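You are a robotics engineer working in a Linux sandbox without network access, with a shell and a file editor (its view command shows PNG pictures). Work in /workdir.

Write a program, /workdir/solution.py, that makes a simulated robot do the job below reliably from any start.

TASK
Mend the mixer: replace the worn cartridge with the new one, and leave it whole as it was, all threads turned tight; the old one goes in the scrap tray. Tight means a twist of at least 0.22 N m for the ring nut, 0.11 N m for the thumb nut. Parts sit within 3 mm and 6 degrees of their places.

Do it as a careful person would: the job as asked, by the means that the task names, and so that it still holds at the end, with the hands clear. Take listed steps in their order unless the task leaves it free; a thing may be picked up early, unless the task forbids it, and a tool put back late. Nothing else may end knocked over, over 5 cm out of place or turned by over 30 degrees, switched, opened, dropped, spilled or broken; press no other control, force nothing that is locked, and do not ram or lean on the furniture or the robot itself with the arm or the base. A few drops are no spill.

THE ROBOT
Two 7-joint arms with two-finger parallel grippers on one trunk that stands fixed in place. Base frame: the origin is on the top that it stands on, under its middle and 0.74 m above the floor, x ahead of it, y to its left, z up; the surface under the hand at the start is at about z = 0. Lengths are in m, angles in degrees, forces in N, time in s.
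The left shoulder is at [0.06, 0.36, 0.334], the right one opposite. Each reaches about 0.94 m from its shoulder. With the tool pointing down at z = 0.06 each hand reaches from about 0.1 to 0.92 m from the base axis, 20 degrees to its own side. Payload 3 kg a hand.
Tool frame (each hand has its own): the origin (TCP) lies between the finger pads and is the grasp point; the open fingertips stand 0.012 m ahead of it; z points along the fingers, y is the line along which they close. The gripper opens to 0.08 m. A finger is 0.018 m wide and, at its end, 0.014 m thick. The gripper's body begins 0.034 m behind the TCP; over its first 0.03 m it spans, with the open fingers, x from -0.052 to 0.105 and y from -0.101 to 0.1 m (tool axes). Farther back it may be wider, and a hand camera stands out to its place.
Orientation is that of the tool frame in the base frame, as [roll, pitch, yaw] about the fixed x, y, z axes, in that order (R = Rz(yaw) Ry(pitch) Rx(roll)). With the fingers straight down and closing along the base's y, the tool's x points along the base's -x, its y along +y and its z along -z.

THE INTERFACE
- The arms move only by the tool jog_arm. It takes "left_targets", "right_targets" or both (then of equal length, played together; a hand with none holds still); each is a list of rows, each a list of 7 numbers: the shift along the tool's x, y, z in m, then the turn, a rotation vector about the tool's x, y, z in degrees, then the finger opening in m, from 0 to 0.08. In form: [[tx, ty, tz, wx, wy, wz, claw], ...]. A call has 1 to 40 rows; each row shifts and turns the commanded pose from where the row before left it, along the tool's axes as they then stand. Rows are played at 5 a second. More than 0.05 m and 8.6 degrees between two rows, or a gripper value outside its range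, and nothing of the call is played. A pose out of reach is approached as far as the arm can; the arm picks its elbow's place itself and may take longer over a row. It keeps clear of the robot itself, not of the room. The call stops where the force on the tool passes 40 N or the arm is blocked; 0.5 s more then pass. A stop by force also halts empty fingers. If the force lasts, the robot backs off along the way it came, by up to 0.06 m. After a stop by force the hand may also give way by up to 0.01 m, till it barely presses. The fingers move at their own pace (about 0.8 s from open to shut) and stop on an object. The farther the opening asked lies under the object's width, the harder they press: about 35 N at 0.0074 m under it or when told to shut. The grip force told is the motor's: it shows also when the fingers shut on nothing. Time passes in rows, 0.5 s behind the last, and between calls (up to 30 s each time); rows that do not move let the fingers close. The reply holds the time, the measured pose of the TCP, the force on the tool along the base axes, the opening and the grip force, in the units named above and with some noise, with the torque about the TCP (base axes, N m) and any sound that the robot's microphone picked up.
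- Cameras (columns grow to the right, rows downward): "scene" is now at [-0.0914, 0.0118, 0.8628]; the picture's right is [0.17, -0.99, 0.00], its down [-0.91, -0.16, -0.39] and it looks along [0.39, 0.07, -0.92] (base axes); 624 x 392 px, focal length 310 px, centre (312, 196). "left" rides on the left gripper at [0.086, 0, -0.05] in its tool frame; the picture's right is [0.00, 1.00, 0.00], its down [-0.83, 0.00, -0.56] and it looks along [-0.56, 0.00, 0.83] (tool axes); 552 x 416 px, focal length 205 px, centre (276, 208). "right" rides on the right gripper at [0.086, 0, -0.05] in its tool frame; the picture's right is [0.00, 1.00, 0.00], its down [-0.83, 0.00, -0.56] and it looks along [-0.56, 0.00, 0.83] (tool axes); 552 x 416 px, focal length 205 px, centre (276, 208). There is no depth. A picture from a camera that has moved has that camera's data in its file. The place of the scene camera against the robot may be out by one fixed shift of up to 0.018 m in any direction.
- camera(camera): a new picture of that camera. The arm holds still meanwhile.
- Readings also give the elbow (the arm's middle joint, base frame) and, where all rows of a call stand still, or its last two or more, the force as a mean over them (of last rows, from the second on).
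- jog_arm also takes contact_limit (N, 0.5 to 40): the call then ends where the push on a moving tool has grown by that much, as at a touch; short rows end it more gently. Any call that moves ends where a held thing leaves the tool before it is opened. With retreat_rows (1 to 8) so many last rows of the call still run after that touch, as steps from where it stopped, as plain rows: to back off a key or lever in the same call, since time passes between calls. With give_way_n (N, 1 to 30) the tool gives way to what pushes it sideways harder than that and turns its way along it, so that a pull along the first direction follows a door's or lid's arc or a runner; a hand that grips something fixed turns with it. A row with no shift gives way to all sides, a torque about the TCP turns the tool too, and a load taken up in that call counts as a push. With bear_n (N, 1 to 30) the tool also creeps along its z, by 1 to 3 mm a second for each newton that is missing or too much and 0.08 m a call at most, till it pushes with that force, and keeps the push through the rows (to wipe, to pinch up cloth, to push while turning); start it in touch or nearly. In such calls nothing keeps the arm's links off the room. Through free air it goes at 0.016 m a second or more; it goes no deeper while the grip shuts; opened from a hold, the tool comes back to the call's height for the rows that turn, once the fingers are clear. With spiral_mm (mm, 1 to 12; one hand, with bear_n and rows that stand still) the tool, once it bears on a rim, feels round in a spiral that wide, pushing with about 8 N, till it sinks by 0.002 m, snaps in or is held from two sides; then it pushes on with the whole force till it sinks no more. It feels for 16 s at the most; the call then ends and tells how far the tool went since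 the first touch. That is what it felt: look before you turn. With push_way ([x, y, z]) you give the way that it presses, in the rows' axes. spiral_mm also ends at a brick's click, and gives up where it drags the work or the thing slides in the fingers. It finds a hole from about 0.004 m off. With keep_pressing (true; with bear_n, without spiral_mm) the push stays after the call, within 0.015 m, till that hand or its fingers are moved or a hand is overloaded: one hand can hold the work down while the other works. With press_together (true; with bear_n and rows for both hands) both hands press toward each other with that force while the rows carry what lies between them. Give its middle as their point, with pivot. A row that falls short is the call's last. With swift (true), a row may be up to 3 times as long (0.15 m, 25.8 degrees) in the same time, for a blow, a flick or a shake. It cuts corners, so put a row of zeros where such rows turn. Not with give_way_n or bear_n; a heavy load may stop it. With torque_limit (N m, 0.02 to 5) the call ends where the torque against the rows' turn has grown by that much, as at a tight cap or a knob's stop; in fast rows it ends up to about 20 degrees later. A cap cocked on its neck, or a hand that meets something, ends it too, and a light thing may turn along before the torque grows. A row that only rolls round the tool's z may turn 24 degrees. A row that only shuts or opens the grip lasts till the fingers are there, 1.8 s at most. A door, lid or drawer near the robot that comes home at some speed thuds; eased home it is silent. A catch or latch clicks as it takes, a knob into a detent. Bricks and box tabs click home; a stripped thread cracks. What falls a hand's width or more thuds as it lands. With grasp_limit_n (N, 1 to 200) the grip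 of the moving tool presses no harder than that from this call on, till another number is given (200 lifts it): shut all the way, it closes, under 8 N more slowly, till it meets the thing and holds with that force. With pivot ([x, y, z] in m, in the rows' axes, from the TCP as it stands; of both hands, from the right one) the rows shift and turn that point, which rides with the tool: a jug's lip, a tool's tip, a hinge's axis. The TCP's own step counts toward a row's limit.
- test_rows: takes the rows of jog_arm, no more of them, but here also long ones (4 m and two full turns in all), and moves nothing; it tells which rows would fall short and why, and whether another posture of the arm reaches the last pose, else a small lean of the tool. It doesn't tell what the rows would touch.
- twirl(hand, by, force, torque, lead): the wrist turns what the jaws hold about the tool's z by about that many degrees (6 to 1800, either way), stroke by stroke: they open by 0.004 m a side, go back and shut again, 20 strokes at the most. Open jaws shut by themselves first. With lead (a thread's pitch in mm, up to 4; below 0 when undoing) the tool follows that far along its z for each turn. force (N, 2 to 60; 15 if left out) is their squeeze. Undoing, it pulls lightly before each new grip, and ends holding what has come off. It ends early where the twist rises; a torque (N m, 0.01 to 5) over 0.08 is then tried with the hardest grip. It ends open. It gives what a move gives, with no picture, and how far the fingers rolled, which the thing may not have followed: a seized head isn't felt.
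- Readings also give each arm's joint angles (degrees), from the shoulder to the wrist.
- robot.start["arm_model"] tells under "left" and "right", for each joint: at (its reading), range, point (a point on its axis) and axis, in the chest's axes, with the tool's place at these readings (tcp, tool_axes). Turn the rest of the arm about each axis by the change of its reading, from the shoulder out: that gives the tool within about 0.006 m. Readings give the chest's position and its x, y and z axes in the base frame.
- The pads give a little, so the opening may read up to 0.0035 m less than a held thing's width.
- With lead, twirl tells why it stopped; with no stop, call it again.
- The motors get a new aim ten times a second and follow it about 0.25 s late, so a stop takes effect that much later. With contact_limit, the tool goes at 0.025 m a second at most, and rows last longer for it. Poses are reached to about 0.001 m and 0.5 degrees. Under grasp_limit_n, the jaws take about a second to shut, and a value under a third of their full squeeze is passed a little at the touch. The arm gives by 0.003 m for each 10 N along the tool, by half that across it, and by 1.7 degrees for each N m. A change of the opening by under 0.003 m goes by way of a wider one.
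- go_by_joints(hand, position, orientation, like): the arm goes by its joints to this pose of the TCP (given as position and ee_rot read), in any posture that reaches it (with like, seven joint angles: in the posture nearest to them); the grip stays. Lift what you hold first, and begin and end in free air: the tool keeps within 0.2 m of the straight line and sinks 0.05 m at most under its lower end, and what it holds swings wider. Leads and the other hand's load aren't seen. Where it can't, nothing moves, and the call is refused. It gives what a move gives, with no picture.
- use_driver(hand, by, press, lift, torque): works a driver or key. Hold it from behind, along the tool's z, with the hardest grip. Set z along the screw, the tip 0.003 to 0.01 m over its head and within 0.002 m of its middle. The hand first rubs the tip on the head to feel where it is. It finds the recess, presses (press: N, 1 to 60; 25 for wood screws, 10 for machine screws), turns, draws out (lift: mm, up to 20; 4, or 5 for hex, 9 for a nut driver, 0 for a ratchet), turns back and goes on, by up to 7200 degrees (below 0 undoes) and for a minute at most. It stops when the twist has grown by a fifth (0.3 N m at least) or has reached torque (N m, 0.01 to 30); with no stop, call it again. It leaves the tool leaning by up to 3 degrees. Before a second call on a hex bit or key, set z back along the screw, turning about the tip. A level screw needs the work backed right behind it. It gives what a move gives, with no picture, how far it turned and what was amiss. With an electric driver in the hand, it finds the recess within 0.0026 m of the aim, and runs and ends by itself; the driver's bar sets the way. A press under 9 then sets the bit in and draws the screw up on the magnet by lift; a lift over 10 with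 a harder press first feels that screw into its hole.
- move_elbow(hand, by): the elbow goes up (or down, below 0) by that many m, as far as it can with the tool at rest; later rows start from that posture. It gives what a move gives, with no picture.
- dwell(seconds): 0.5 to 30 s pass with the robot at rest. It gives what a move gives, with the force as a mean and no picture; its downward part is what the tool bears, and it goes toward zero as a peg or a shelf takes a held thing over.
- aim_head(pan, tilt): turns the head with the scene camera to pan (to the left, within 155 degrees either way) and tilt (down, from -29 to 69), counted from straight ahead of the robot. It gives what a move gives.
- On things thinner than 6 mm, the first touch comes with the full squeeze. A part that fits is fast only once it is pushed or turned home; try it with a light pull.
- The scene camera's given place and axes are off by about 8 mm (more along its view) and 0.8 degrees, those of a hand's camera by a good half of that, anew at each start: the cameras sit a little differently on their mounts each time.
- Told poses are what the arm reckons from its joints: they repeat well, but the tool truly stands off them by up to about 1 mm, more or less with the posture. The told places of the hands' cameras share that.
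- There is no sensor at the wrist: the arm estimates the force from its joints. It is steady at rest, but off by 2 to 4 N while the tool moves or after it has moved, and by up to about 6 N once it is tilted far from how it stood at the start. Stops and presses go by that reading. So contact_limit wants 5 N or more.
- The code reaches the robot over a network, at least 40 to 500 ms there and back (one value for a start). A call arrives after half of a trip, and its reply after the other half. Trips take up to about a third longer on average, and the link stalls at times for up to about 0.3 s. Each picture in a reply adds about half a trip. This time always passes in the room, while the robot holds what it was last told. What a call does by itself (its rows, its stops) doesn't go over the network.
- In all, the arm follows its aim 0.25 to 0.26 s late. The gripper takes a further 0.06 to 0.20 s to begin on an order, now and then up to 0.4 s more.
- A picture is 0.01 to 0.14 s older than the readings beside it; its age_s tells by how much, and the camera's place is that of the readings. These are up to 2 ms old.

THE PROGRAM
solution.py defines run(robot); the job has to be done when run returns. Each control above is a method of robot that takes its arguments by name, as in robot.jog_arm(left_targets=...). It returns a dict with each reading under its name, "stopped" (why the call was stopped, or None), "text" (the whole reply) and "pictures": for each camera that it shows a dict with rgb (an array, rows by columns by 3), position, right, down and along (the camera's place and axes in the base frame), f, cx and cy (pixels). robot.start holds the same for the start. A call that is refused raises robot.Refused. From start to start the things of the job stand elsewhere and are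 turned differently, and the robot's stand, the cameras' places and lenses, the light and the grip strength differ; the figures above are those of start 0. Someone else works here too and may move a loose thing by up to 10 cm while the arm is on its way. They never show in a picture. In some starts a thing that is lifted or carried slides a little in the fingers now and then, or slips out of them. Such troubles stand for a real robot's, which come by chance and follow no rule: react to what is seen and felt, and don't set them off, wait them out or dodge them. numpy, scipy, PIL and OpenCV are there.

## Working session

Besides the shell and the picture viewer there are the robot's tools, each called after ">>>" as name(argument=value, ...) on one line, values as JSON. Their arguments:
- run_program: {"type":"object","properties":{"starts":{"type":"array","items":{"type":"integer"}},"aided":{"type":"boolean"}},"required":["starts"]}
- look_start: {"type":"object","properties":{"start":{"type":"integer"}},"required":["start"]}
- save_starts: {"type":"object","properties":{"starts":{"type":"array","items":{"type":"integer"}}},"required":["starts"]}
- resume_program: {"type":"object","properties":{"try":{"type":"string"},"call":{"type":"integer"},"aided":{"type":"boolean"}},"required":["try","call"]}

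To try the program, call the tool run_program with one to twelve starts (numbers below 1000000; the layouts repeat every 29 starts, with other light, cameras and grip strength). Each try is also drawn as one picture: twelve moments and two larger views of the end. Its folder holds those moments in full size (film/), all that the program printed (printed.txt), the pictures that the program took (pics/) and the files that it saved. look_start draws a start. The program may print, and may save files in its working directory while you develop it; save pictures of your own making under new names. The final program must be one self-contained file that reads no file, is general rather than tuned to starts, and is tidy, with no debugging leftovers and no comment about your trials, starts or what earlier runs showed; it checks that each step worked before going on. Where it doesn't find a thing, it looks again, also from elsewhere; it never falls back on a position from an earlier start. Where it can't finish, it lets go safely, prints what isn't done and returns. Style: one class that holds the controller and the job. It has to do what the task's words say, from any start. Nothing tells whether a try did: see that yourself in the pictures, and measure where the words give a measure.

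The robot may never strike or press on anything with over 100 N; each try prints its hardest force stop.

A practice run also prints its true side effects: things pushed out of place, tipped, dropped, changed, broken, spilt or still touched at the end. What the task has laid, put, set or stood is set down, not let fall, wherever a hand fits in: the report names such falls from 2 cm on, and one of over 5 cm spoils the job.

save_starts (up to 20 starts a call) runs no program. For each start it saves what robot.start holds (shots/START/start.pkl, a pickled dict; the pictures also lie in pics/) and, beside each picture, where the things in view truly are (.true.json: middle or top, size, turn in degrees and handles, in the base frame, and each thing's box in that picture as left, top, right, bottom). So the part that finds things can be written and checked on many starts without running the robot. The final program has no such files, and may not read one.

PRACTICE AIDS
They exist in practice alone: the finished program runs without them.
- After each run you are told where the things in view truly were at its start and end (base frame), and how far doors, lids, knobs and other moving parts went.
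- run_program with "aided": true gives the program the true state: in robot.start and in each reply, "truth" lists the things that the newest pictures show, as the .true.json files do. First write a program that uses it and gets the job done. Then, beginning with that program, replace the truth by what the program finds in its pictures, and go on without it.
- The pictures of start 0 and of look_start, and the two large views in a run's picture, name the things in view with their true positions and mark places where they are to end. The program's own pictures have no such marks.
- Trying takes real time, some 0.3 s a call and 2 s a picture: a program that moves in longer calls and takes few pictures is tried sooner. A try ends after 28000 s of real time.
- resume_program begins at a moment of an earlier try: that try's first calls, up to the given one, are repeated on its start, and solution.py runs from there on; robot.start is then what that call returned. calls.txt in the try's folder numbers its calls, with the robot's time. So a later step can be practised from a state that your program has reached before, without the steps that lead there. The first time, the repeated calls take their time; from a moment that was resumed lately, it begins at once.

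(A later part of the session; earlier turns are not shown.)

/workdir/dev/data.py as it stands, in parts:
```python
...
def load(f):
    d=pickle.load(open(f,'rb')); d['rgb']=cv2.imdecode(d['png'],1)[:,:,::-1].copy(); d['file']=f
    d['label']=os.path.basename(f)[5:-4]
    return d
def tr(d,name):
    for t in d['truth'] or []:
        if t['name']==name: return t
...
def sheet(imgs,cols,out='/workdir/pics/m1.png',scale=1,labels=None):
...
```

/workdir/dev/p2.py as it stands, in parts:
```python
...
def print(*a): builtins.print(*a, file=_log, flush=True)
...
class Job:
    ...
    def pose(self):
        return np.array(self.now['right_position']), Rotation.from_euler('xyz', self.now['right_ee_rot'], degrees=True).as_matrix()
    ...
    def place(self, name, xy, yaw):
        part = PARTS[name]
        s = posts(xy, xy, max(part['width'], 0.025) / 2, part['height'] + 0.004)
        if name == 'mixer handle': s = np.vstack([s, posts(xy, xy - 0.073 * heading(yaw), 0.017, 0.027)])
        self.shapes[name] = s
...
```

```bash
cd /workdir; cat > dev/see.py <<'E'
import itertools

import cv2
import numpy as np
from scipy.optimize import least_squares
from scipy.spatial.transform import Rotation

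X, Y, Z = LEVEL = np.eye(3)

# A shape is an array of small pieces: point, tangent, the normals of the faces on both sides, kind.
# A piece is an edge (SMOOTH shows only against the background, SHARP always) or a patch of paint.
HIDDEN, SMOOTH, SHARP, PLAIN, DARK, RED, BLUE, BRASS, RUST, WHITE, GREY = range(-1, 10)
PAINTS = {  # bounds on log brightness, log red/green and log blue/green, less the picture's median
    DARK: ([-9, -0.2, -0.2], [-0.55, 0.2, 0.2]),
    RED: ([-9, 0.4, -0.25], [9, 9, 9]),
    BLUE: ([-9, -9, 0.12], [9, -0.02, 9]),
    BRASS: ([-9, 0.05, -9], [9, 9, -0.38]),
    RUST: ([-9, 0.07, -0.45], [9, 0.6, -0.1]),
    WHITE: ([0.1, -0.15, -0.2], [9, 0.15, 0.15]),
    GREY: ([-0.75, -0.15, -0.25], [9, 0.15, 0.12]),
}


def spin(axis, degrees):
    return Rotation.from_rotvec(np.multiply(axis, degrees), degrees=True).as_matrix()


def solid(profile, aspect=1.0, power=2, n=32, pitch=4):
    """The shape that a profile sweeps; its rows are (radius, height, edge, paint above) in mm."""
    rows = [profile[0]]
    for a, b in zip(profile, profile[1:]):
        k = int(np.hypot(b[0] - a[0], b[1] - a[1]) / pitch) + 1
        rows += [(*q, HIDDEN, a[3]) for q in np.linspace(a[:2], b[:2], k + 1)[1:-1]] + [b]
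    r, z, edge, paint = np.array(rows, float).T
    t = np.arange(n) * 2 * np.pi / n
    outline = np.c_[np.cos(t), np.sin(t)]
    outline *= [1, aspect] / np.linalg.norm(outline, power, axis=1)[:, None]
    v = np.dstack([r[:, None, None] * outline, np.tile(z[:, None], n)]) / 1000
    w = np.roll(v, -1, 1)
    face = np.cross(w[1:] - v[:-1], v[1:] - w[:-1])
    groups = [((v + w)[1:-1] / 2, (w - v)[1:-1], face[:-1], face[1:], edge[1:-1]),
              ((v[1:] + v[:-1]) / 2, v[1:] - v[:-1], face, np.roll(face, 1, 1),
               np.where(np.diff(z) > 0, SMOOTH, HIDDEN)),
              (((v + w)[1:] + (v + w)[:-1]) / 4, 0 * face, face, face, paint[:-1])]
    return np.vstack([np.dstack([*g[:4], np.tile(g[4][:, None], n)])[g[4] != HIDDEN].reshape(-1, 13) for g in groups])


def moved(shape, R=LEVEL, p=(0, 0, 0)):
    out = np.c_[(shape[:, :12].reshape(-1, 3) @ R.T).reshape(-1, 12), shape[:, 12]]
    out[:, :3] += p
    return out


def cartridge(body, plastic):
    return solid([(0, 0, HIDDEN, plastic), (12.3, 0, SHARP, plastic), (12.3, 5.4, SHARP, body), (12.3, 32.1, SHARP, body),
                  (9.3, 32.1, HIDDEN, plastic), (9.3, 40.8, SHARP, PLAIN), (3.7, 40.8, HIDDEN, BRASS),
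                  (3.7, 68.6, SMOOTH, BRASS), (2.8, 78.6, SMOOTH, PLAIN), (0, 78.6, HIDDEN, PLAIN)], n=24)


def blade(width, thickness, length, height, slope):
    """The lever or the spout: a flat bar that rises along -x."""
    r = thickness / 2
    bar = solid([(r, 19, HIDDEN, GREY), (0.93 * r, 0.88 * length, SMOOTH, GREY), (0.55 * r, length, SMOOTH, PLAIN),
                 (0, length, HIDDEN, PLAIN)], width / thickness, 3, n=24)
    return moved(bar, spin(Y, slope - 90), height / 1000 * Z)


def dot(y, paint):
    return moved(solid([(4, 22.1, HIDDEN, PLAIN), (2.9, 22.1, SHARP, paint), (0, 22.1, HIDDEN, PLAIN)], n=12), p=y * Y)


NUT, HANDLE, DOME, RING = 'thumb nut', 'handle', 'dome cover', 'ring nut'
WORN, NEW, MIXER, TRAY, LEAFLET = 'worn cartridge', 'new cartridge', 'mixer', 'scrap tray', 'leaflet'
PLATE = solid([(0, 0, HIDDEN, PLAIN), (54.6, 0, SMOOTH, PLAIN), (54.6, 12.3, SHARP, PLAIN), (0, 12.3, HIDDEN, PLAIN)],
              1.28, 60, n=96)
SHAPES = {
    NUT: solid([(0, 0, HIDDEN, BRASS), (4, 0, SHARP, DARK), (12, 0, SMOOTH, DARK), (12.3, 12.1, SMOOTH, DARK),
                (10.3, 16.2, SMOOTH, DARK), (0, 16.2, HIDDEN, PLAIN)]),
    HANDLE: np.vstack([
        solid([(0, 0, HIDDEN, PLAIN), (4.2, 0, SHARP, GREY), (20, 0, SHARP, GREY), (20, 17.5, SMOOTH, GREY),
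               (19.5, 22.1, SMOOTH, GREY), (4.2, 22.1, SHARP, PLAIN), (0, 22.1, HIDDEN, PLAIN)]),
        dot(0.0152, RED), dot(-0.0152, BLUE), blade(24.9, 12.2, 88, 13.6, 5)]),
    DOME: solid([(0, 0, HIDDEN, PLAIN), (21.5, 0, SHARP, GREY), (24.3, 0, SHARP, GREY), (23.7, 27.3, SMOOTH, GREY),
                 (22.1, 31, SMOOTH, GREY), (14.8, 34.7, SMOOTH, GREY), (10.6, 35.2, SHARP, PLAIN), (0, 35.2, HIDDEN, PLAIN)]),
    RING: solid([(0, 0, HIDDEN, PLAIN), (16.5, 0, SHARP, BRASS), (20.3, 0, SHARP, BRASS), (20.3, 23.7, SMOOTH, BRASS),
                 (19.9, 24.2, SHARP, BRASS), (9.5, 24.2, SHARP, PLAIN), (0, 24.2, HIDDEN, PLAIN)]),
    WORN: cartridge(RUST, RUST),
    NEW: cartridge(BLUE, PLAIN),
    MIXER: np.vstack([PLATE, blade(32, 12, 123, 70.3, 8),
                      solid([(27, 12, HIDDEN, PLAIN), (23, 22, HIDDEN, PLAIN), (23, 105, HIDDEN, PLAIN), (16, 105, HIDDEN, PLAIN),
                             (16, 117, HIDDEN, PLAIN), (0, 117, HIDDEN, PLAIN)])]),
    TRAY: solid([(0, 0, HIDDEN, PLAIN), (61, 0, SMOOTH, RED), (64.3, 28.5, SMOOTH, RED), (60, 28.5, HIDDEN, RED),
                 (58, 4, HIDDEN, RED), (0, 4, HIDDEN, PLAIN)], 1.155, 16, n=64, pitch=12),
    LEAFLET: moved(solid([(0, 0, HIDDEN, PLAIN), (151, 0, SMOOTH, PLAIN), (151, 1, SHARP, WHITE), (0, 1, HIDDEN, PLAIN)],
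                         1.39, 60, n=128, pitch=20), spin(Y, -62.3), [-0.0225, 0, 0.136]),
}


def analyse(picture):
    """The picture with its maps: direction and strength of edges (sharp and blurred), and each paint."""
    rgb = picture['rgb'].astype(np.float32)
    root = cv2.GaussianBlur(2 * np.sqrt(rgb / np.median(rgb) + 0.02), (0, 0), 0.8)
    gx, gy = (cv2.Sobel(root, -1, *d, scale=1 / 8) for d in ((1, 0), (0, 1)))
    xx, yy, xy = (gx * gx).mean(2), (gy * gy).mean(2), (gx * gy).mean(2)
    edges = np.dstack([xx - yy, 2 * xy]) / (cv2.dilate(xx + yy, np.ones((3, 3))) + 0.02 ** 2)[..., None]
    log = np.log(cv2.GaussianBlur(rgb, (0, 0), 0.7) + 10)
    colour = np.dstack([log.mean(2), log[..., 0] - log[..., 1], log[..., 2] - log[..., 1]])
    colour -= np.median(colour[::4, ::4], (0, 1))
    paints = {paint: np.clip(np.minimum(colour - low, high - colour).min(2) / 0.1 + 0.5, 0, 1).astype(np.float32)
              for paint, (low, high) in PAINTS.items()}
    return {'edges': edges, 'blurred': cv2.GaussianBlur(edges, (0, 0), 1.5), 'paints': paints,
            'eye': np.array(picture['position']), 'axes': np.array([picture[k] for k in ('right', 'down', 'along')]).T,
            'f': picture['f'], 'centre': np.array([picture['cx'], picture['cy']])}


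def remounted(view, mount):
    """The view with its camera shifted, turned and zoomed by the seven numbers of mount."""
    return {**view, 'eye': view['eye'] + view['axes'] @ mount[:3], 'f': view['f'] * (1 + mount[6]),
            'axes': view['axes'] @ Rotation.from_rotvec(mount[3:6]).as_matrix()}


def project(view, points):
    q = (points - view['eye']) @ view['axes']
    return q[..., :2] / np.maximum(q[..., 2:], 0.005) * view['f'] + view['centre']


def sample(image, pixels):
    return cv2.remap(image, pixels.astype(np.float32), None, cv2.INTER_LINEAR)


def facing(view, shape, R, p):
    """The edges and the patches of a shape that show from the camera, turned by R."""
    ray = (view['eye'] - p) @ R - shape[:, :3]
    a, b = (np.einsum('ij,ij->i', shape[:, i:i + 3], ray) > 0 for i in (6, 9))
    kind = shape[:, 12]
    return moved(shape[(a != b) | a & (kind == SHARP)], R), moved(shape[a & (kind > PLAIN)], R)


def edge_fit(view, edges, places, layer='edges'):
    """How well the picture's edges run along the shape's, for each place."""
    middles = places.mean(0) + edges[:, :3]
    t = project(view, middles + edges[:, 3:6] / 2) - project(view, middles - edges[:, 3:6] / 2)
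    length = np.linalg.norm(t, axis=1) + 1e-9
    m = sample(view[layer], project(view, places[:, None] + edges[:, :3]))
    along = (m[..., 0] * (t[:, 1] ** 2 - t[:, 0] ** 2) - m[..., 1] * 2 * t[:, 0] * t[:, 1]) / length ** 2
    return np.maximum(along, -0.1) @ length / length.sum()


def paint_fit(view, patches, places):
    """The share of the shape's patches that show their paint, for each place."""
    patches = patches[::len(patches) // 40 + 1 | 1]
    pixels = project(view, places[:, None] + patches[:, :3])
    hits = [sample(view['paints'][paint], pixels[:, patches[:, 12] == paint]) for paint in np.unique(patches[:, 12])]
    return np.hstack(hits).mean(1) if hits else np.ones(len(places))


def refine(view, shape, R, p, span, shifts=(X, Y), turns=(), sweep=8):
    """The best pose within span along the shifts and about sweep degrees round the turns: (score, R, p)."""
    middle = shape[:, :3].mean(0)
    pixel = np.linalg.norm(p + R @ middle - view['eye']) / view['f']
    count = int(np.clip(span / pixel / 1.2, 2, 24))
    for level in range(4):
        steps = np.linspace(-span, span, 2 * count + 1)
        grid = np.array(list(itertools.product(steps, repeat=len(shifts)))) @ np.array(shifts)
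        poses = [(R, p)]
        for axis, angle in itertools.product(turns, (-sweep, sweep)):
            turned = spin(axis, angle / 1.6 ** (level + 1)) @ R
            poses.append((turned, p + (R - turned) @ middle))
        fits = [edge_fit(view, facing(view, shape, *pose)[0], pose[1] + grid) for pose in poses]
        best = int(np.argmax([fit.max() for fit in fits]))
        score, R, p = fits[best].max(), poses[best][0], poses[best][1] + grid[fits[best].argmax()]
        span, count = 1.3 * span / count, 3
    return score * paint_fit(view, facing(view, shape, R, p)[1], p[None])[0], R, p


def search(view, shape, rests, centre, reach, floor, keep=8, tile=0.08):
    """Poses of the shape within reach of centre, turned like one of rests and lying on floor(places): best first."""
    found = []
    size = np.ptp(shape[:, :3], axis=0).max()
    count = int(np.ceil(2 * reach / tile))
    half = reach / count
    lifts = [-(shape[:, :3] @ R[2]).min() for R in rests]
    for shift in itertools.product(np.linspace(half - reach, reach - half, count), repeat=2):
        middle = np.r_[centre[:2] + shift, 0]
        middle[2] = floor(middle[None])[0]
        if np.abs(project(view, middle) / view['centre'] - 1).max() > 1.25:
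            continue
        step = 2.5 * np.linalg.norm(middle - view['eye']) / view['f']
        steps = np.linspace(-half, half, int(2 * half / step) + 2)
        grid = middle + np.array(list(itertools.product(steps, steps, [0])))
        grid[:, 2] = floor(grid)
        for R, lift in zip(rests, lifts):
            edges, patches = facing(view, shape, R, middle)
            places = grid + lift * Z
            paint = paint_fit(view, patches, places)
            if paint.max() > 0.3:
                places = places[paint > 0.3]
                fit = edge_fit(view, edges[::len(edges) // 100 + 1], places, 'blurred') * paint[paint > 0.3]
                found.append((fit.max(), R, places[fit.argmax()], step))
    found.sort(key=lambda hit: -hit[0])
    hits = [refine(view, shape, R, p, step, turns=[Z] * (len(rests) > 2)) for _, R, p, step in found[:keep]]
    return sorted(hits, key=lambda hit: -hit[0])
E
cat > dev/t_mix.py <<'E'
import sys,time; sys.path.insert(0,'/workdir/dev')
from data import load,tr,files,sheet,glob,os,pickle
from see import *
np.set_printoptions(precision=3,suppress=True,linewidth=200)
HEAD=np.vstack([moved(SHAPES[HANDLE],p=0.143*Z),moved(SHAPES[NUT],p=0.165*Z)])
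WHOLE=np.vstack([HEAD,SHAPES[MIXER]]); WHOLE=WHOLE[WHOLE[:,12]!=GREY]
def yawof(R): return np.degrees(np.arctan2(R[1,0],R[0,0]))
def runs(): return [r for r in sorted(glob.glob('/workdir/runs/02[2348]_*'))]
def truth(r,name):
    for f in sorted(glob.glob(r+'/v00*.pkl')):
        t=tr(pickle.load(open(f,'rb')),name)
        if t: return t
if __name__=='__main__':
  for r in runs():
    ax=np.array(truth(r,'thumb nut')['centre'][:2]); out=[]; t0=time.time()
    for k in ('over1','over2','over3'):
        v=analyse(load(glob.glob(f'{r}/v*_{k}.pkl')[0]))
        hits=search(v,SHAPES[NUT],[LEVEL],np.array([0.35,0.0]),0.4,lambda p:np.full(len(p),0.165),keep=5)
        res=[h for s,R,p in hits for h in search(v,WHOLE,[spin(Z,a) for a in range(0,360,8)],p,0.004,lambda p:np.zeros(len(p)),keep=2)]
        res.sort(key=lambda h:-h[0])
        ok=[h for h in res if np.linalg.norm(h[2][:2]-ax)<0.025]; bad=[h for h in res if np.linalg.norm(h[2][:2]-ax)>0.025]
        out.append('%s good %s bad %.2f'%(k,'%.2f %s %.1f'%(ok[0][0],((ok[0][2][:2]-ax)*1000).round(0),yawof(ok[0][1])) if ok else '-',bad[0][0] if bad else 0))
    print(r[-11:],' | '.join(out),'%.1fs'%(time.time()-t0))
E
time python3 dev/t_mix.py
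```

```text
/022_start1 over1 good 0.20 [ 1. -2.] 0.1 bad 0.15 | over2 good 0.25 [0. 2.] -2.3 bad 0.10 | over3 good - bad 0.16 1.4s
022_start25 over1 good - bad 0.10 | over2 good 0.37 [4. 0.] 0.1 bad 0.12 | over3 good 0.38 [-3. -0.] -0.1 bad 0.16 1.4s
/022_start3 over1 good 0.31 [-1. -4.] 0.1 bad 0.15 | over2 good 0.31 [-1. -3.] 0.0 bad 0.12 | over3 good 0.37 [-0.  2.] 0.1 bad 0.15 1.4s
/022_start8 over1 good 0.26 [3. 6.] 0.0 bad 0.11 | over2 good 0.37 [4. 0.] 0.0 bad 0.13 | over3 good - bad 0.18 1.4s
023_start10 over1 good 0.25 [0. 7.] -3.1 bad 0.15 | over2 good 0.35 [2. 4.] 0.0 bad 0.10 | over3 good - bad 0.18 1.4s
023_start11 over1 good 0.31 [ 2. -5.] 0.1 bad 0.10 | over2 good 0.32 [ 4. -3.] -0.1 bad 0.14 | over3 good 0.38 [-2.  4.] 0.1 bad 0.18 1.4s
023_start12 over1 good 0.32 [-6. -3.] 0.0 bad 0.11 | over2 good 0.34 [-6. -2.] 0.0 bad 0.16 | over3 good - bad 0.18 1.4s
023_start13 over1 good 0.31 [ 2. -7.] 0.1 bad 0.07 | over2 good 0.32 [ 2. -5.] 0.7 bad 0.10 | over3 good 0.39 [-3.  4.] 0.0 bad 0.16 1.4s
/023_start2 over1 good 0.26 [ 2. -0.] 0.0 bad 0.12 | over2 good 0.33 [ 1. -0.] 0.1 bad 0.14 | over3 good 0.34 [-1.  6.] 0.1 bad 0.18 1.4s
023_start20 over1 good 0.32 [-2.  1.] 0.0 bad 0.12 | over2 good 0.34 [-0.  1.] 0.0 bad 0.11 | over3 good 0.36 [ 2. -2.] 0.1 bad 0.17 1.4s
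023_start28 over1 good 0.29 [-1. -2.] -0.1 bad 0.10 | over2 good 0.30 [-1.  1.] -0.1 bad 0.10 | over3 good - bad 0.16 1.4s
/023_start4 over1 good 0.31 [ 4. -2.] 0.1 bad 0.14 | over2 good 0.34 [ 4. -2.] -1.2 bad 0.12 | over3 good 0.40 [-2.  7.] 0.0 bad 0.17 1.4s
/023_start5 over1 good 0.26 [ 2. -2.] 0.0 bad 0.12 | over2 good 0.30 [ 2. -1.] 0.0 bad 0.16 | over3 good - bad 0.15 1.3s
/023_start6 over1 good 0.32 [1. 1.] -1.2 bad 0.11 | over2 good 0.34 [ 1. -1.] 0.0 bad 0.12 | over3 good - bad 0.16 1.4s
/023_start7 over1 good 0.24 [ 0. -2.] 1.8 bad 0.11 | over2 good 0.32 [ 2. -3.] 0.0 bad 0.13 | over3 good - bad 0.15 1.3s
/023_start9 over1 good 0.26 [-7. -4.] -0.1 bad 0.16 | over2 good 0.32 [-7. -7.] 0.0 bad 0.13 | over3 good 0.35 [8. 7.] 0.1 bad 0.15 1.4s
024_start14 over1 good 0.25 [-1. -2.] 0.0 bad 0.16 | over2 good 0.19 [1. 7.] -0.1 bad 0.14 | over3 good 0.26 [-1. -4.] 0.0 bad 0.16 1.4s
024_start15 over1 good 0.30 [4. 0.] -2.4 bad 0.10 | over2 good 0.27 [5. 1.] 0.1 bad 0.13 | over3 good - bad 0.17 1.3s
024_start16 over1 good 0.31 [-4.  5.] 0.1 bad 0.11 | over2 good 0.32 [-3.  8.] 0.1 bad 0.13 | over3 good 0.32 [ 1. -6.] 0.1 bad 0.17 1.3s
024_start17 over1 good 0.32 [-6.  2.] -0.1 bad 0.14 | over2 good 0.33 [-7.  2.] 0.0 bad 0.11 | over3 good - bad 0.18 1.3s
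024_start18 over1 good 0.22 [  2. -10.] 1.2 bad 0.12 | over2 good 0.28 [ 1. -5.] -1.2 bad 0.12 | over3 good - bad 0.17 1.4s
024_start19 over1 good 0.27 [-2. -9.] 1.2 bad 0.07 | over2 good 0.30 [-1. -6.] 0.1 bad 0.12 | over3 good 0.26 [1. 6.] 0.1 bad 0.14 1.4s
024_start21 over1 good 0.23 [-1. -6.] -1.2 bad 0.12 | over2 good 0.28 [-1. -4.] 0.0 bad 0.13 | over3 good - bad 0.16 1.4s
024_start22 over1 good 0.28 [ 0. -4.] 0.0 bad 0.16 | over2 good 0.35 [-1. -2.] -0.1 bad 0.12 | over3 good - bad 0.16 1.3s
024_start23 over1 good 0.27 [-5. -9.] 0.0 bad 0.12 | over2 good 0.28 [-5. -5.] -0.1 bad 0.15 | over3 good - bad 0.16 1.4s
024_start24 over1 good 0.31 [-1.  7.] 0.1 bad 0.13 | over2 good 0.34 [-1.  5.] 0.0 bad 0.17 | over3 good 0.42 [ 1. -7.] 0.1 bad 0.17 1.4s
024_start26 over1 good 0.25 [0. 5.] 0.0 bad 0.12 | over2 good 0.37 [2. 0.] -0.1 bad 0.18 | over3 good - bad 0.17 1.5s
024_start27 over1 good 0.27 [-3.  3.] -3.0 bad 0.14 | over2 good 0.33 [-2.  2.] 0.1 bad 0.07 | over3 good - bad 0.18 1.4s
/028_start0 over1 good 0.32 [ 0. -3.] 0.0 bad 0.14 | over2 good 0.31 [-1. -1.] 0.0 bad 0.16 | over3 good 0.38 [-1. -1.] 0.0 bad 0.15 1.4s
028_start10 over1 good 0.25 [0. 7.] -3.1 bad 0.15 | over2 good 0.33 [2. 4.] 0.0 bad 0.10 | over3 good - bad 0.18 1.4s
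028_start12 over1 good 0.31 [-6. -3.] 1.2 bad 0.11 | over2 good 0.33 [-6. -2.] 0.0 bad 0.14 | over3 good - bad 0.17 1.4s
/028_start2 over1 good 0.26 [ 2. -0.] 0.0 bad 0.12 | over2 good 0.32 [1. 0.] 0.1 bad 0.14 | over3 good 0.34 [-1.  6.] 1.1 bad 0.18 1.3s
/028_start4 over1 good 0.31 [ 4. -3.] 0.0 bad 0.13 | over2 good 0.33 [ 4. -3.] -0.1 bad 0.15 | over3 good 0.41 [-2.  6.] 0.0 bad 0.17 1.4s
/028_start6 over1 good 0.32 [1. 1.] -1.2 bad 0.11 | over2 good 0.34 [ 1. -1.] 0.0 bad 0.12 | over3 good - bad 0.16 1.4s
/028_start7 over1 good 0.25 [ 1. -3.] 1.2 bad 0.11 | over2 good 0.31 [ 2. -3.] 1.2 bad 0.13 | over3 good - bad 0.16 1.4s
/028_start9 over1 good 0.26 [-7. -4.] -0.1 bad 0.16 | over2 good 0.32 [-7. -7.] 0.0 bad 0.13 | over3 good 0.33 [8. 6.] 0.0 bad 0.14 1.4s
real	0m50.995s
user	0m49.546s
sys	0m1.417s
```

```bash
cd /workdir; python3 - <<'E'
s=open('dev/see.py').read()
a=s.index("def refine("); b=s.index("def search(")
s=s[:a]+'''def refine(view, shape, R, p, span, shifts=(X, Y), turns=(), sweep=5):
    """The best pose within span along the shifts and some sweep degrees round the turns: (score, R, p)."""
    middle = shape[:, :3].mean(0)
    pixel = np.linalg.norm(p + R @ middle - view['eye']) / view['f']
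    count = int(np.clip(span / pixel, 3, 30))
    for _ in range(7):
        steps = np.linspace(-span, span, 2 * count + 1)
        grid = np.array(list(itertools.product(steps, repeat=len(shifts)))) @ np.array(shifts)
        turned = [R] + [spin(axis, angle) @ R for axis in turns for angle in (-sweep, sweep)]
        poses = [(T, p + (R - T) @ middle) for T in turned]
        fits = [edge_fit(view, facing(view, shape, T, q)[0], q + grid) for T, q in poses]
        best = int(np.argmax([fit.max() for fit in fits]))
        R, p = poses[best][0], poses[best][1] + grid[fits[best].argmax()]
        span, count, sweep = 0.6 * min(span, 3.3 * pixel), 3, 0.6 * sweep
    return fits[best].max() * paint_fit(view, facing(view, shape, R, p)[1], p[None])[0], R, p


'''+s[b:]
open('dev/see.py','w').write(s)
E
cat > dev/t_cal.py <<'E'
from t_mix import *
HEADC=HEAD[HEAD[:,12]!=GREY]
MARKS=((HEADC,np.array([[0,0.015,0.17],[0,-0.015,0.17],[-0.03,0,0.165],[0.01,0,0.175]]),1.0),(PLATE,np.array([[x,y,0.012] for x in(-.04,.04) for y in(-.05,.05)]),0.7))
def calibrate(views,R,p,verbose=False):
    x=np.r_[np.zeros(7),p[:2],np.radians(yawof(R))]
    for span in (0.02,0.005,0.002,0.002):
        marks=[]; R=spin(Z,np.degrees(x[9])); p=np.r_[x[7:9],0]; log=[]
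        for raw in views:
            view=remounted(raw,x[:7])
            for shape,pts,w in MARKS:
                s,T,q=refine(view,shape,R,p,span,turns=[Z],sweep=1.5)
                log.append('%.2f'%s)
                if s>0.2: marks.append((raw,pts,project(view,pts@T.T+q),w))
        def res(x,prior=True):
            R=spin(Z,np.degrees(x[9])); p=np.r_[x[7:9],0]
            o=[w*(project(remounted(raw,x[:7]),pts@R.T+p)-uv).ravel() for raw,pts,uv,w in marks]
            return np.concatenate(o+[x[:7]/[0.01,0.01,0.01,0.02,0.02,0.02,0.02]]*prior)
        x=least_squares(res,x,loss='cauchy',f_scale=0.7,x_scale=0.01).x
        if verbose: print(' '.join(log),np.median(np.abs(res(x,False))).round(2))
    return x,np.median(np.abs(res(x,False))),len(marks)
if __name__=='__main__':
  cal={}
  for r in runs():
    ax=np.array(truth(r,'thumb nut')['centre'][:2]); t0=time.time()
    views=[analyse(load(f)) for f in sorted(glob.glob(r+'/v00[1-8]*.pkl'))]
    v=views[1]
    hits=search(v,SHAPES[NUT],[LEVEL],np.array([0.35,0.0]),0.4,lambda p:np.full(len(p),0.165),keep=5)
    s,R,p=max([h for s,R,p in hits for h in search(v,WHOLE,[spin(Z,a) for a in range(0,360,8)],p,0.004,lambda p:np.zeros(len(p)),keep=2)],key=lambda h:h[0])
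    x,e,n=calibrate(views,R,p,len(cal)<2); cal[r]=x
    print(r[-11:],'t',(x[:3]*1000).round(1),'r',np.degrees(x[3:6]).round(2),'f %.3f'%x[6],'ax',((x[7:9]-ax)*1000).round(2),'yaw %.1f'%np.degrees(x[9]),'res %.2f'%e,n,'%.1fs'%(time.time()-t0))
  pickle.dump(cal,open('/workdir/dev/cal.pkl','wb'))
E
cd dev; time python3 t_cal.py
```

```text
0.18 0.33 0.25 0.39 0.02 0.29 0.06 0.54 0.20 0.52 0.21 0.53 0.17 0.32 0.31 0.35 0.78
0.24 0.40 0.29 0.45 0.01 0.36 0.08 0.64 0.30 0.55 0.28 0.59 0.37 0.32 0.39 0.44 0.28
0.24 0.40 0.30 0.47 0.01 0.36 0.08 0.66 0.31 0.57 0.29 0.59 0.39 0.34 0.40 0.45 0.22
0.25 0.40 0.29 0.47 0.01 0.36 0.08 0.65 0.32 0.57 0.29 0.59 0.38 0.34 0.39 0.45 0.18
/022_start1 t [-2.5 -2.9 -8.6] r [-0.46  0.16 -0.1 ] f -0.002 ax [0.12 0.45] yaw -0.3 res 0.18 14 2.8s
0.00 0.56 0.33 0.51 0.31 0.57 0.07 0.62 0.34 0.57 0.36 0.53 0.37 0.38 0.40 0.50 0.16
0.00 0.59 0.35 0.50 0.30 0.57 0.09 0.63 0.34 0.58 0.36 0.54 0.36 0.38 0.39 0.51 0.14
0.01 0.59 0.33 0.50 0.30 0.56 0.09 0.63 0.33 0.58 0.36 0.54 0.35 0.39 0.39 0.51 0.2
0.01 0.59 0.33 0.50 0.31 0.57 0.09 0.63 0.33 0.58 0.36 0.54 0.35 0.38 0.39 0.51 0.16
022_start25 t [-1.3 -2.  -0.6] r [0.19 0.02 0.27] f -0.005 ax [ 1.05 -0.12] yaw -0.2 res 0.16 14 2.8s
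/022_start3 t [ 1.6 -0.6 -1.2] r [-0.13  0.05  0.15] f 0.003 ax [ 0.22 -0.6 ] yaw -0.3 res 0.18 15 2.8s
/022_start8 t [-2.1 -6.2  4.4] r [-0.54  0.23  0.  ] f 0.003 ax [0.1 0.4] yaw 0.0 res 0.19 14 2.8s
023_start10 t [-2.7 -4.   5.2] r [-0.48 -0.06  0.24] f 0.002 ax [1.26 0.25] yaw -0.3 res 0.16 14 2.7s
023_start11 t [ 1.5 -4.3 -1.1] r [-0.18  0.19  0.43] f -0.001 ax [ 0.31 -0.29] yaw -0.1 res 0.17 15 2.5s
023_start12 t [0.1 3.2 2.9] r [-0.07 -0.05  0.18] f -0.008 ax [-1.1  -1.05] yaw -0.3 res 0.23 14 2.7s
023_start13 t [ 3.1 -0.4 -0.7] r [0.2  0.19 0.11] f -0.004 ax [-0.37 -0.22] yaw -0.0 res 0.13 14 2.9s
/023_start2 t [-0.3 -4.6  3.8] r [-0.22  0.31  0.08] f -0.006 ax [-0.91 -0.1 ] yaw -0.1 res 0.19 14 2.9s
023_start20 t [-1.  -0.9 -1.1] r [-0.12 -0.12  0.2 ] f 0.010 ax [ 0.55 -0.79] yaw -0.2 res 0.18 15 2.9s
023_start28 t [-2.4 -0.4 -4.8] r [0.01 0.1  0.16] f 0.001 ax [-1.36 -0.63] yaw -0.1 res 0.14 14 2.8s
/023_start4 t [ 3.2 -3.  -0.6] r [ 0.14  0.25 -0.06] f 0.005 ax [0.29 1.05] yaw -0.1 res 0.19 15 2.7s
/023_start5 t [-1.9 -0.7 -0.6] r [0.3  0.28 0.2 ] f -0.003 ax [-0.54 -0.94] yaw -0.1 res 0.15 14 2.7s
/023_start6 t [-0.9  0.6  1.3] r [ 0.39  0.07 -0.15] f 0.002 ax [-0.68 -0.39] yaw 0.1 res 0.18 14 2.7s
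/023_start7 t [0.4 1.5 0.4] r [0.65 0.19 0.4 ] f -0.002 ax [-0.61 -0.33] yaw -0.3 res 0.16 14 2.7s
/023_start9 t [ 5.1  0.5 10.8] r [-0.38  0.01  0.22] f -0.006 ax [-0.25 -1.  ] yaw -0.3 res 0.16 15 2.8s
024_start14 t [-7.1  2.4 -6.4] r [-0.11  0.16  0.29] f -0.002 ax [ 0.52 -0.15] yaw -0.3 res 0.22 15 2.8s
024_start15 t [ 3.2 -6.1 -1.7] r [-0.37 -0.11 -0.06] f -0.000 ax [-1.18  1.55] yaw -0.0 res 0.20 14 2.7s
024_start16 t [-8.3 -0.6 -4.1] r [-0.47  0.02  0.48] f 0.007 ax [-0.41  0.1 ] yaw -0.2 res 0.20 15 2.8s
024_start17 t [-0.7  2.3 -0.2] r [-0.07 -0.05  0.56] f 0.015 ax [-0.49  0.33] yaw -0.2 res 0.23 14 2.8s
024_start18 t [ 1.8  0.6 -5.3] r [0.27 0.63 0.17] f -0.000 ax [-0.59  0.6 ] yaw -0.2 res 0.19 14 2.7s
024_start19 t [ 3.6  4.  -1.8] r [0.18 0.28 0.35] f -0.002 ax [0.11 0.64] yaw -0.1 res 0.12 15 2.8s
024_start21 t [2.5 3.6 0.2] r [0.31 0.3  0.14] f -0.004 ax [ 0.41 -0.04] yaw 0.0 res 0.16 14 2.6s
024_start22 t [ 1.2  0.9 -3.1] r [ 0.13  0.33 -0.24] f 0.011 ax [-0.14  0.23] yaw 0.1 res 0.18 14 2.8s
024_start23 t [ 2.3  1.8 -1.5] r [-0.41  0.25  0.3 ] f -0.002 ax [-0.04 -0.59] yaw -0.1 res 0.15 14 2.7s
024_start24 t [-6.9 -2.  -1.2] r [-0.25  0.13 -0.2 ] f 0.011 ax [ 0.1 -0.2] yaw 0.1 res 0.23 15 2.7s
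024_start26 t [-1.4 -4.2  3.7] r [-0.38  0.08  0.57] f -0.001 ax [0.55 0.65] yaw -0.4 res 0.18 14 2.7s
024_start27 t [-1.6 -1.   3.2] r [-0.41  0.    0.24] f 0.008 ax [ 0.15 -0.7 ] yaw -0.3 res 0.16 14 2.7s
/028_start0 t [ 1.6 -1.  -5. ] r [-0.42 -0.15 -0.28] f 0.002 ax [-0.43 -0.69] yaw -0.3 res 0.17 15 2.7s
028_start10 t [-2.5 -4.2  4.2] r [-0.51 -0.1   0.23] f 0.005 ax [1.16 0.18] yaw -0.4 res 0.14 14 2.7s
028_start12 t [0.1 2.6 2. ] r [-0.16 -0.07  0.21] f -0.004 ax [-1.34 -1.12] yaw -0.2 res 0.17 14 2.7s
/028_start2 t [-0.5 -4.6  3.1] r [-0.16  0.42  0.01] f -0.001 ax [-0.87 -0.07] yaw 0.1 res 0.20 14 2.6s
/028_start4 t [ 3.2 -3.3 -1. ] r [ 0.07  0.28 -0.06] f 0.006 ax [0.35 1.03] yaw -0.1 res 0.22 15 2.8s
/028_start6 t [-1.   0.6  2.1] r [ 0.4   0.11 -0.19] f -0.001 ax [-0.64 -0.4 ] yaw 0.2 res 0.16 14 2.7s
/028_start7 t [ 0.3  1.5 -0.3] r [0.63 0.27 0.27] f -0.000 ax [-0.54 -0.31] yaw -0.1 res 0.17 14 2.7s
/028_start9 t [4.8 0.5 8.5] r [-0.38  0.11  0.21] f 0.006 ax [-0.26 -0.94] yaw -0.2 res 0.20 15 2.8s
real	1m39.096s
user	1m55.359s
sys	0m1.744s
```

```bash
cd /workdir/dev; cat > ov.py <<'E'
from see import *
def overlay(rgb, view, shape, R, p, w=130, k=3, h=None):
    h = h or w
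    E, Pa = facing(view, shape, R, p)
    uv = project(view, p + E[:, :3])
    c = np.clip(((uv.min(0) + uv.max(0)) / 2).round(), 0, [551, 415])
    im = cv2.resize(cv2.getRectSubPix(rgb, (w + 1, h + 1), tuple(map(float, c))), None, fx=k, fy=k, interpolation=cv2.INTER_CUBIC)
    im = np.clip(im * (110 / np.median(rgb)), 0, 255).astype(np.uint8)
    for u in (uv - c + [w / 2 + 0.5, h / 2 + 0.5]) * k - 0.5:
        if np.abs(u).max() < 5000: cv2.circle(im, tuple(int(round(x)) for x in u), 1 if k > 2 else 0, (0, 255, 0), -1)
    return im[::-1, ::-1].copy()
E
cat > /tmp/a.py <<'E'
import sys; sys.path.insert(0,'/workdir/dev')
from t_cal import *; from ov import overlay
cal=pickle.load(open('/workdir/dev/cal.pkl','rb')); r='/workdir/runs/022_start25'; x=cal[r]; ims=[]
for f in sorted(glob.glob(r+'/v00[1-8]*.pkl')):
    d=load(f); v=remounted(analyse(d),x[:7]); R=spin(Z,np.degrees(x[9])); p=np.r_[x[7:9],0]
    E,Pa=facing(v,HEADC,R,p); print(d['label'],edge_fit(v,E,p[None]),paint_fit(v,Pa,p[None]))
    ims.append(overlay(d['rgb'],v,np.vstack([HEADC,PLATE]),R,p,200,2))
sheet(ims,4)
E
python3 /tmp/a.py
```

```text
over1 [0.044] [0.094]
over2 [0.381] [0.865]
over3 [0.349] [0.852]
cal180 [0.336] [0.197]
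cal180 [0.359] [0.859]
cal90 [0.359] [0.912]
cal0 [0.34] [0.935]
cal0 [0.393] [0.943]
```

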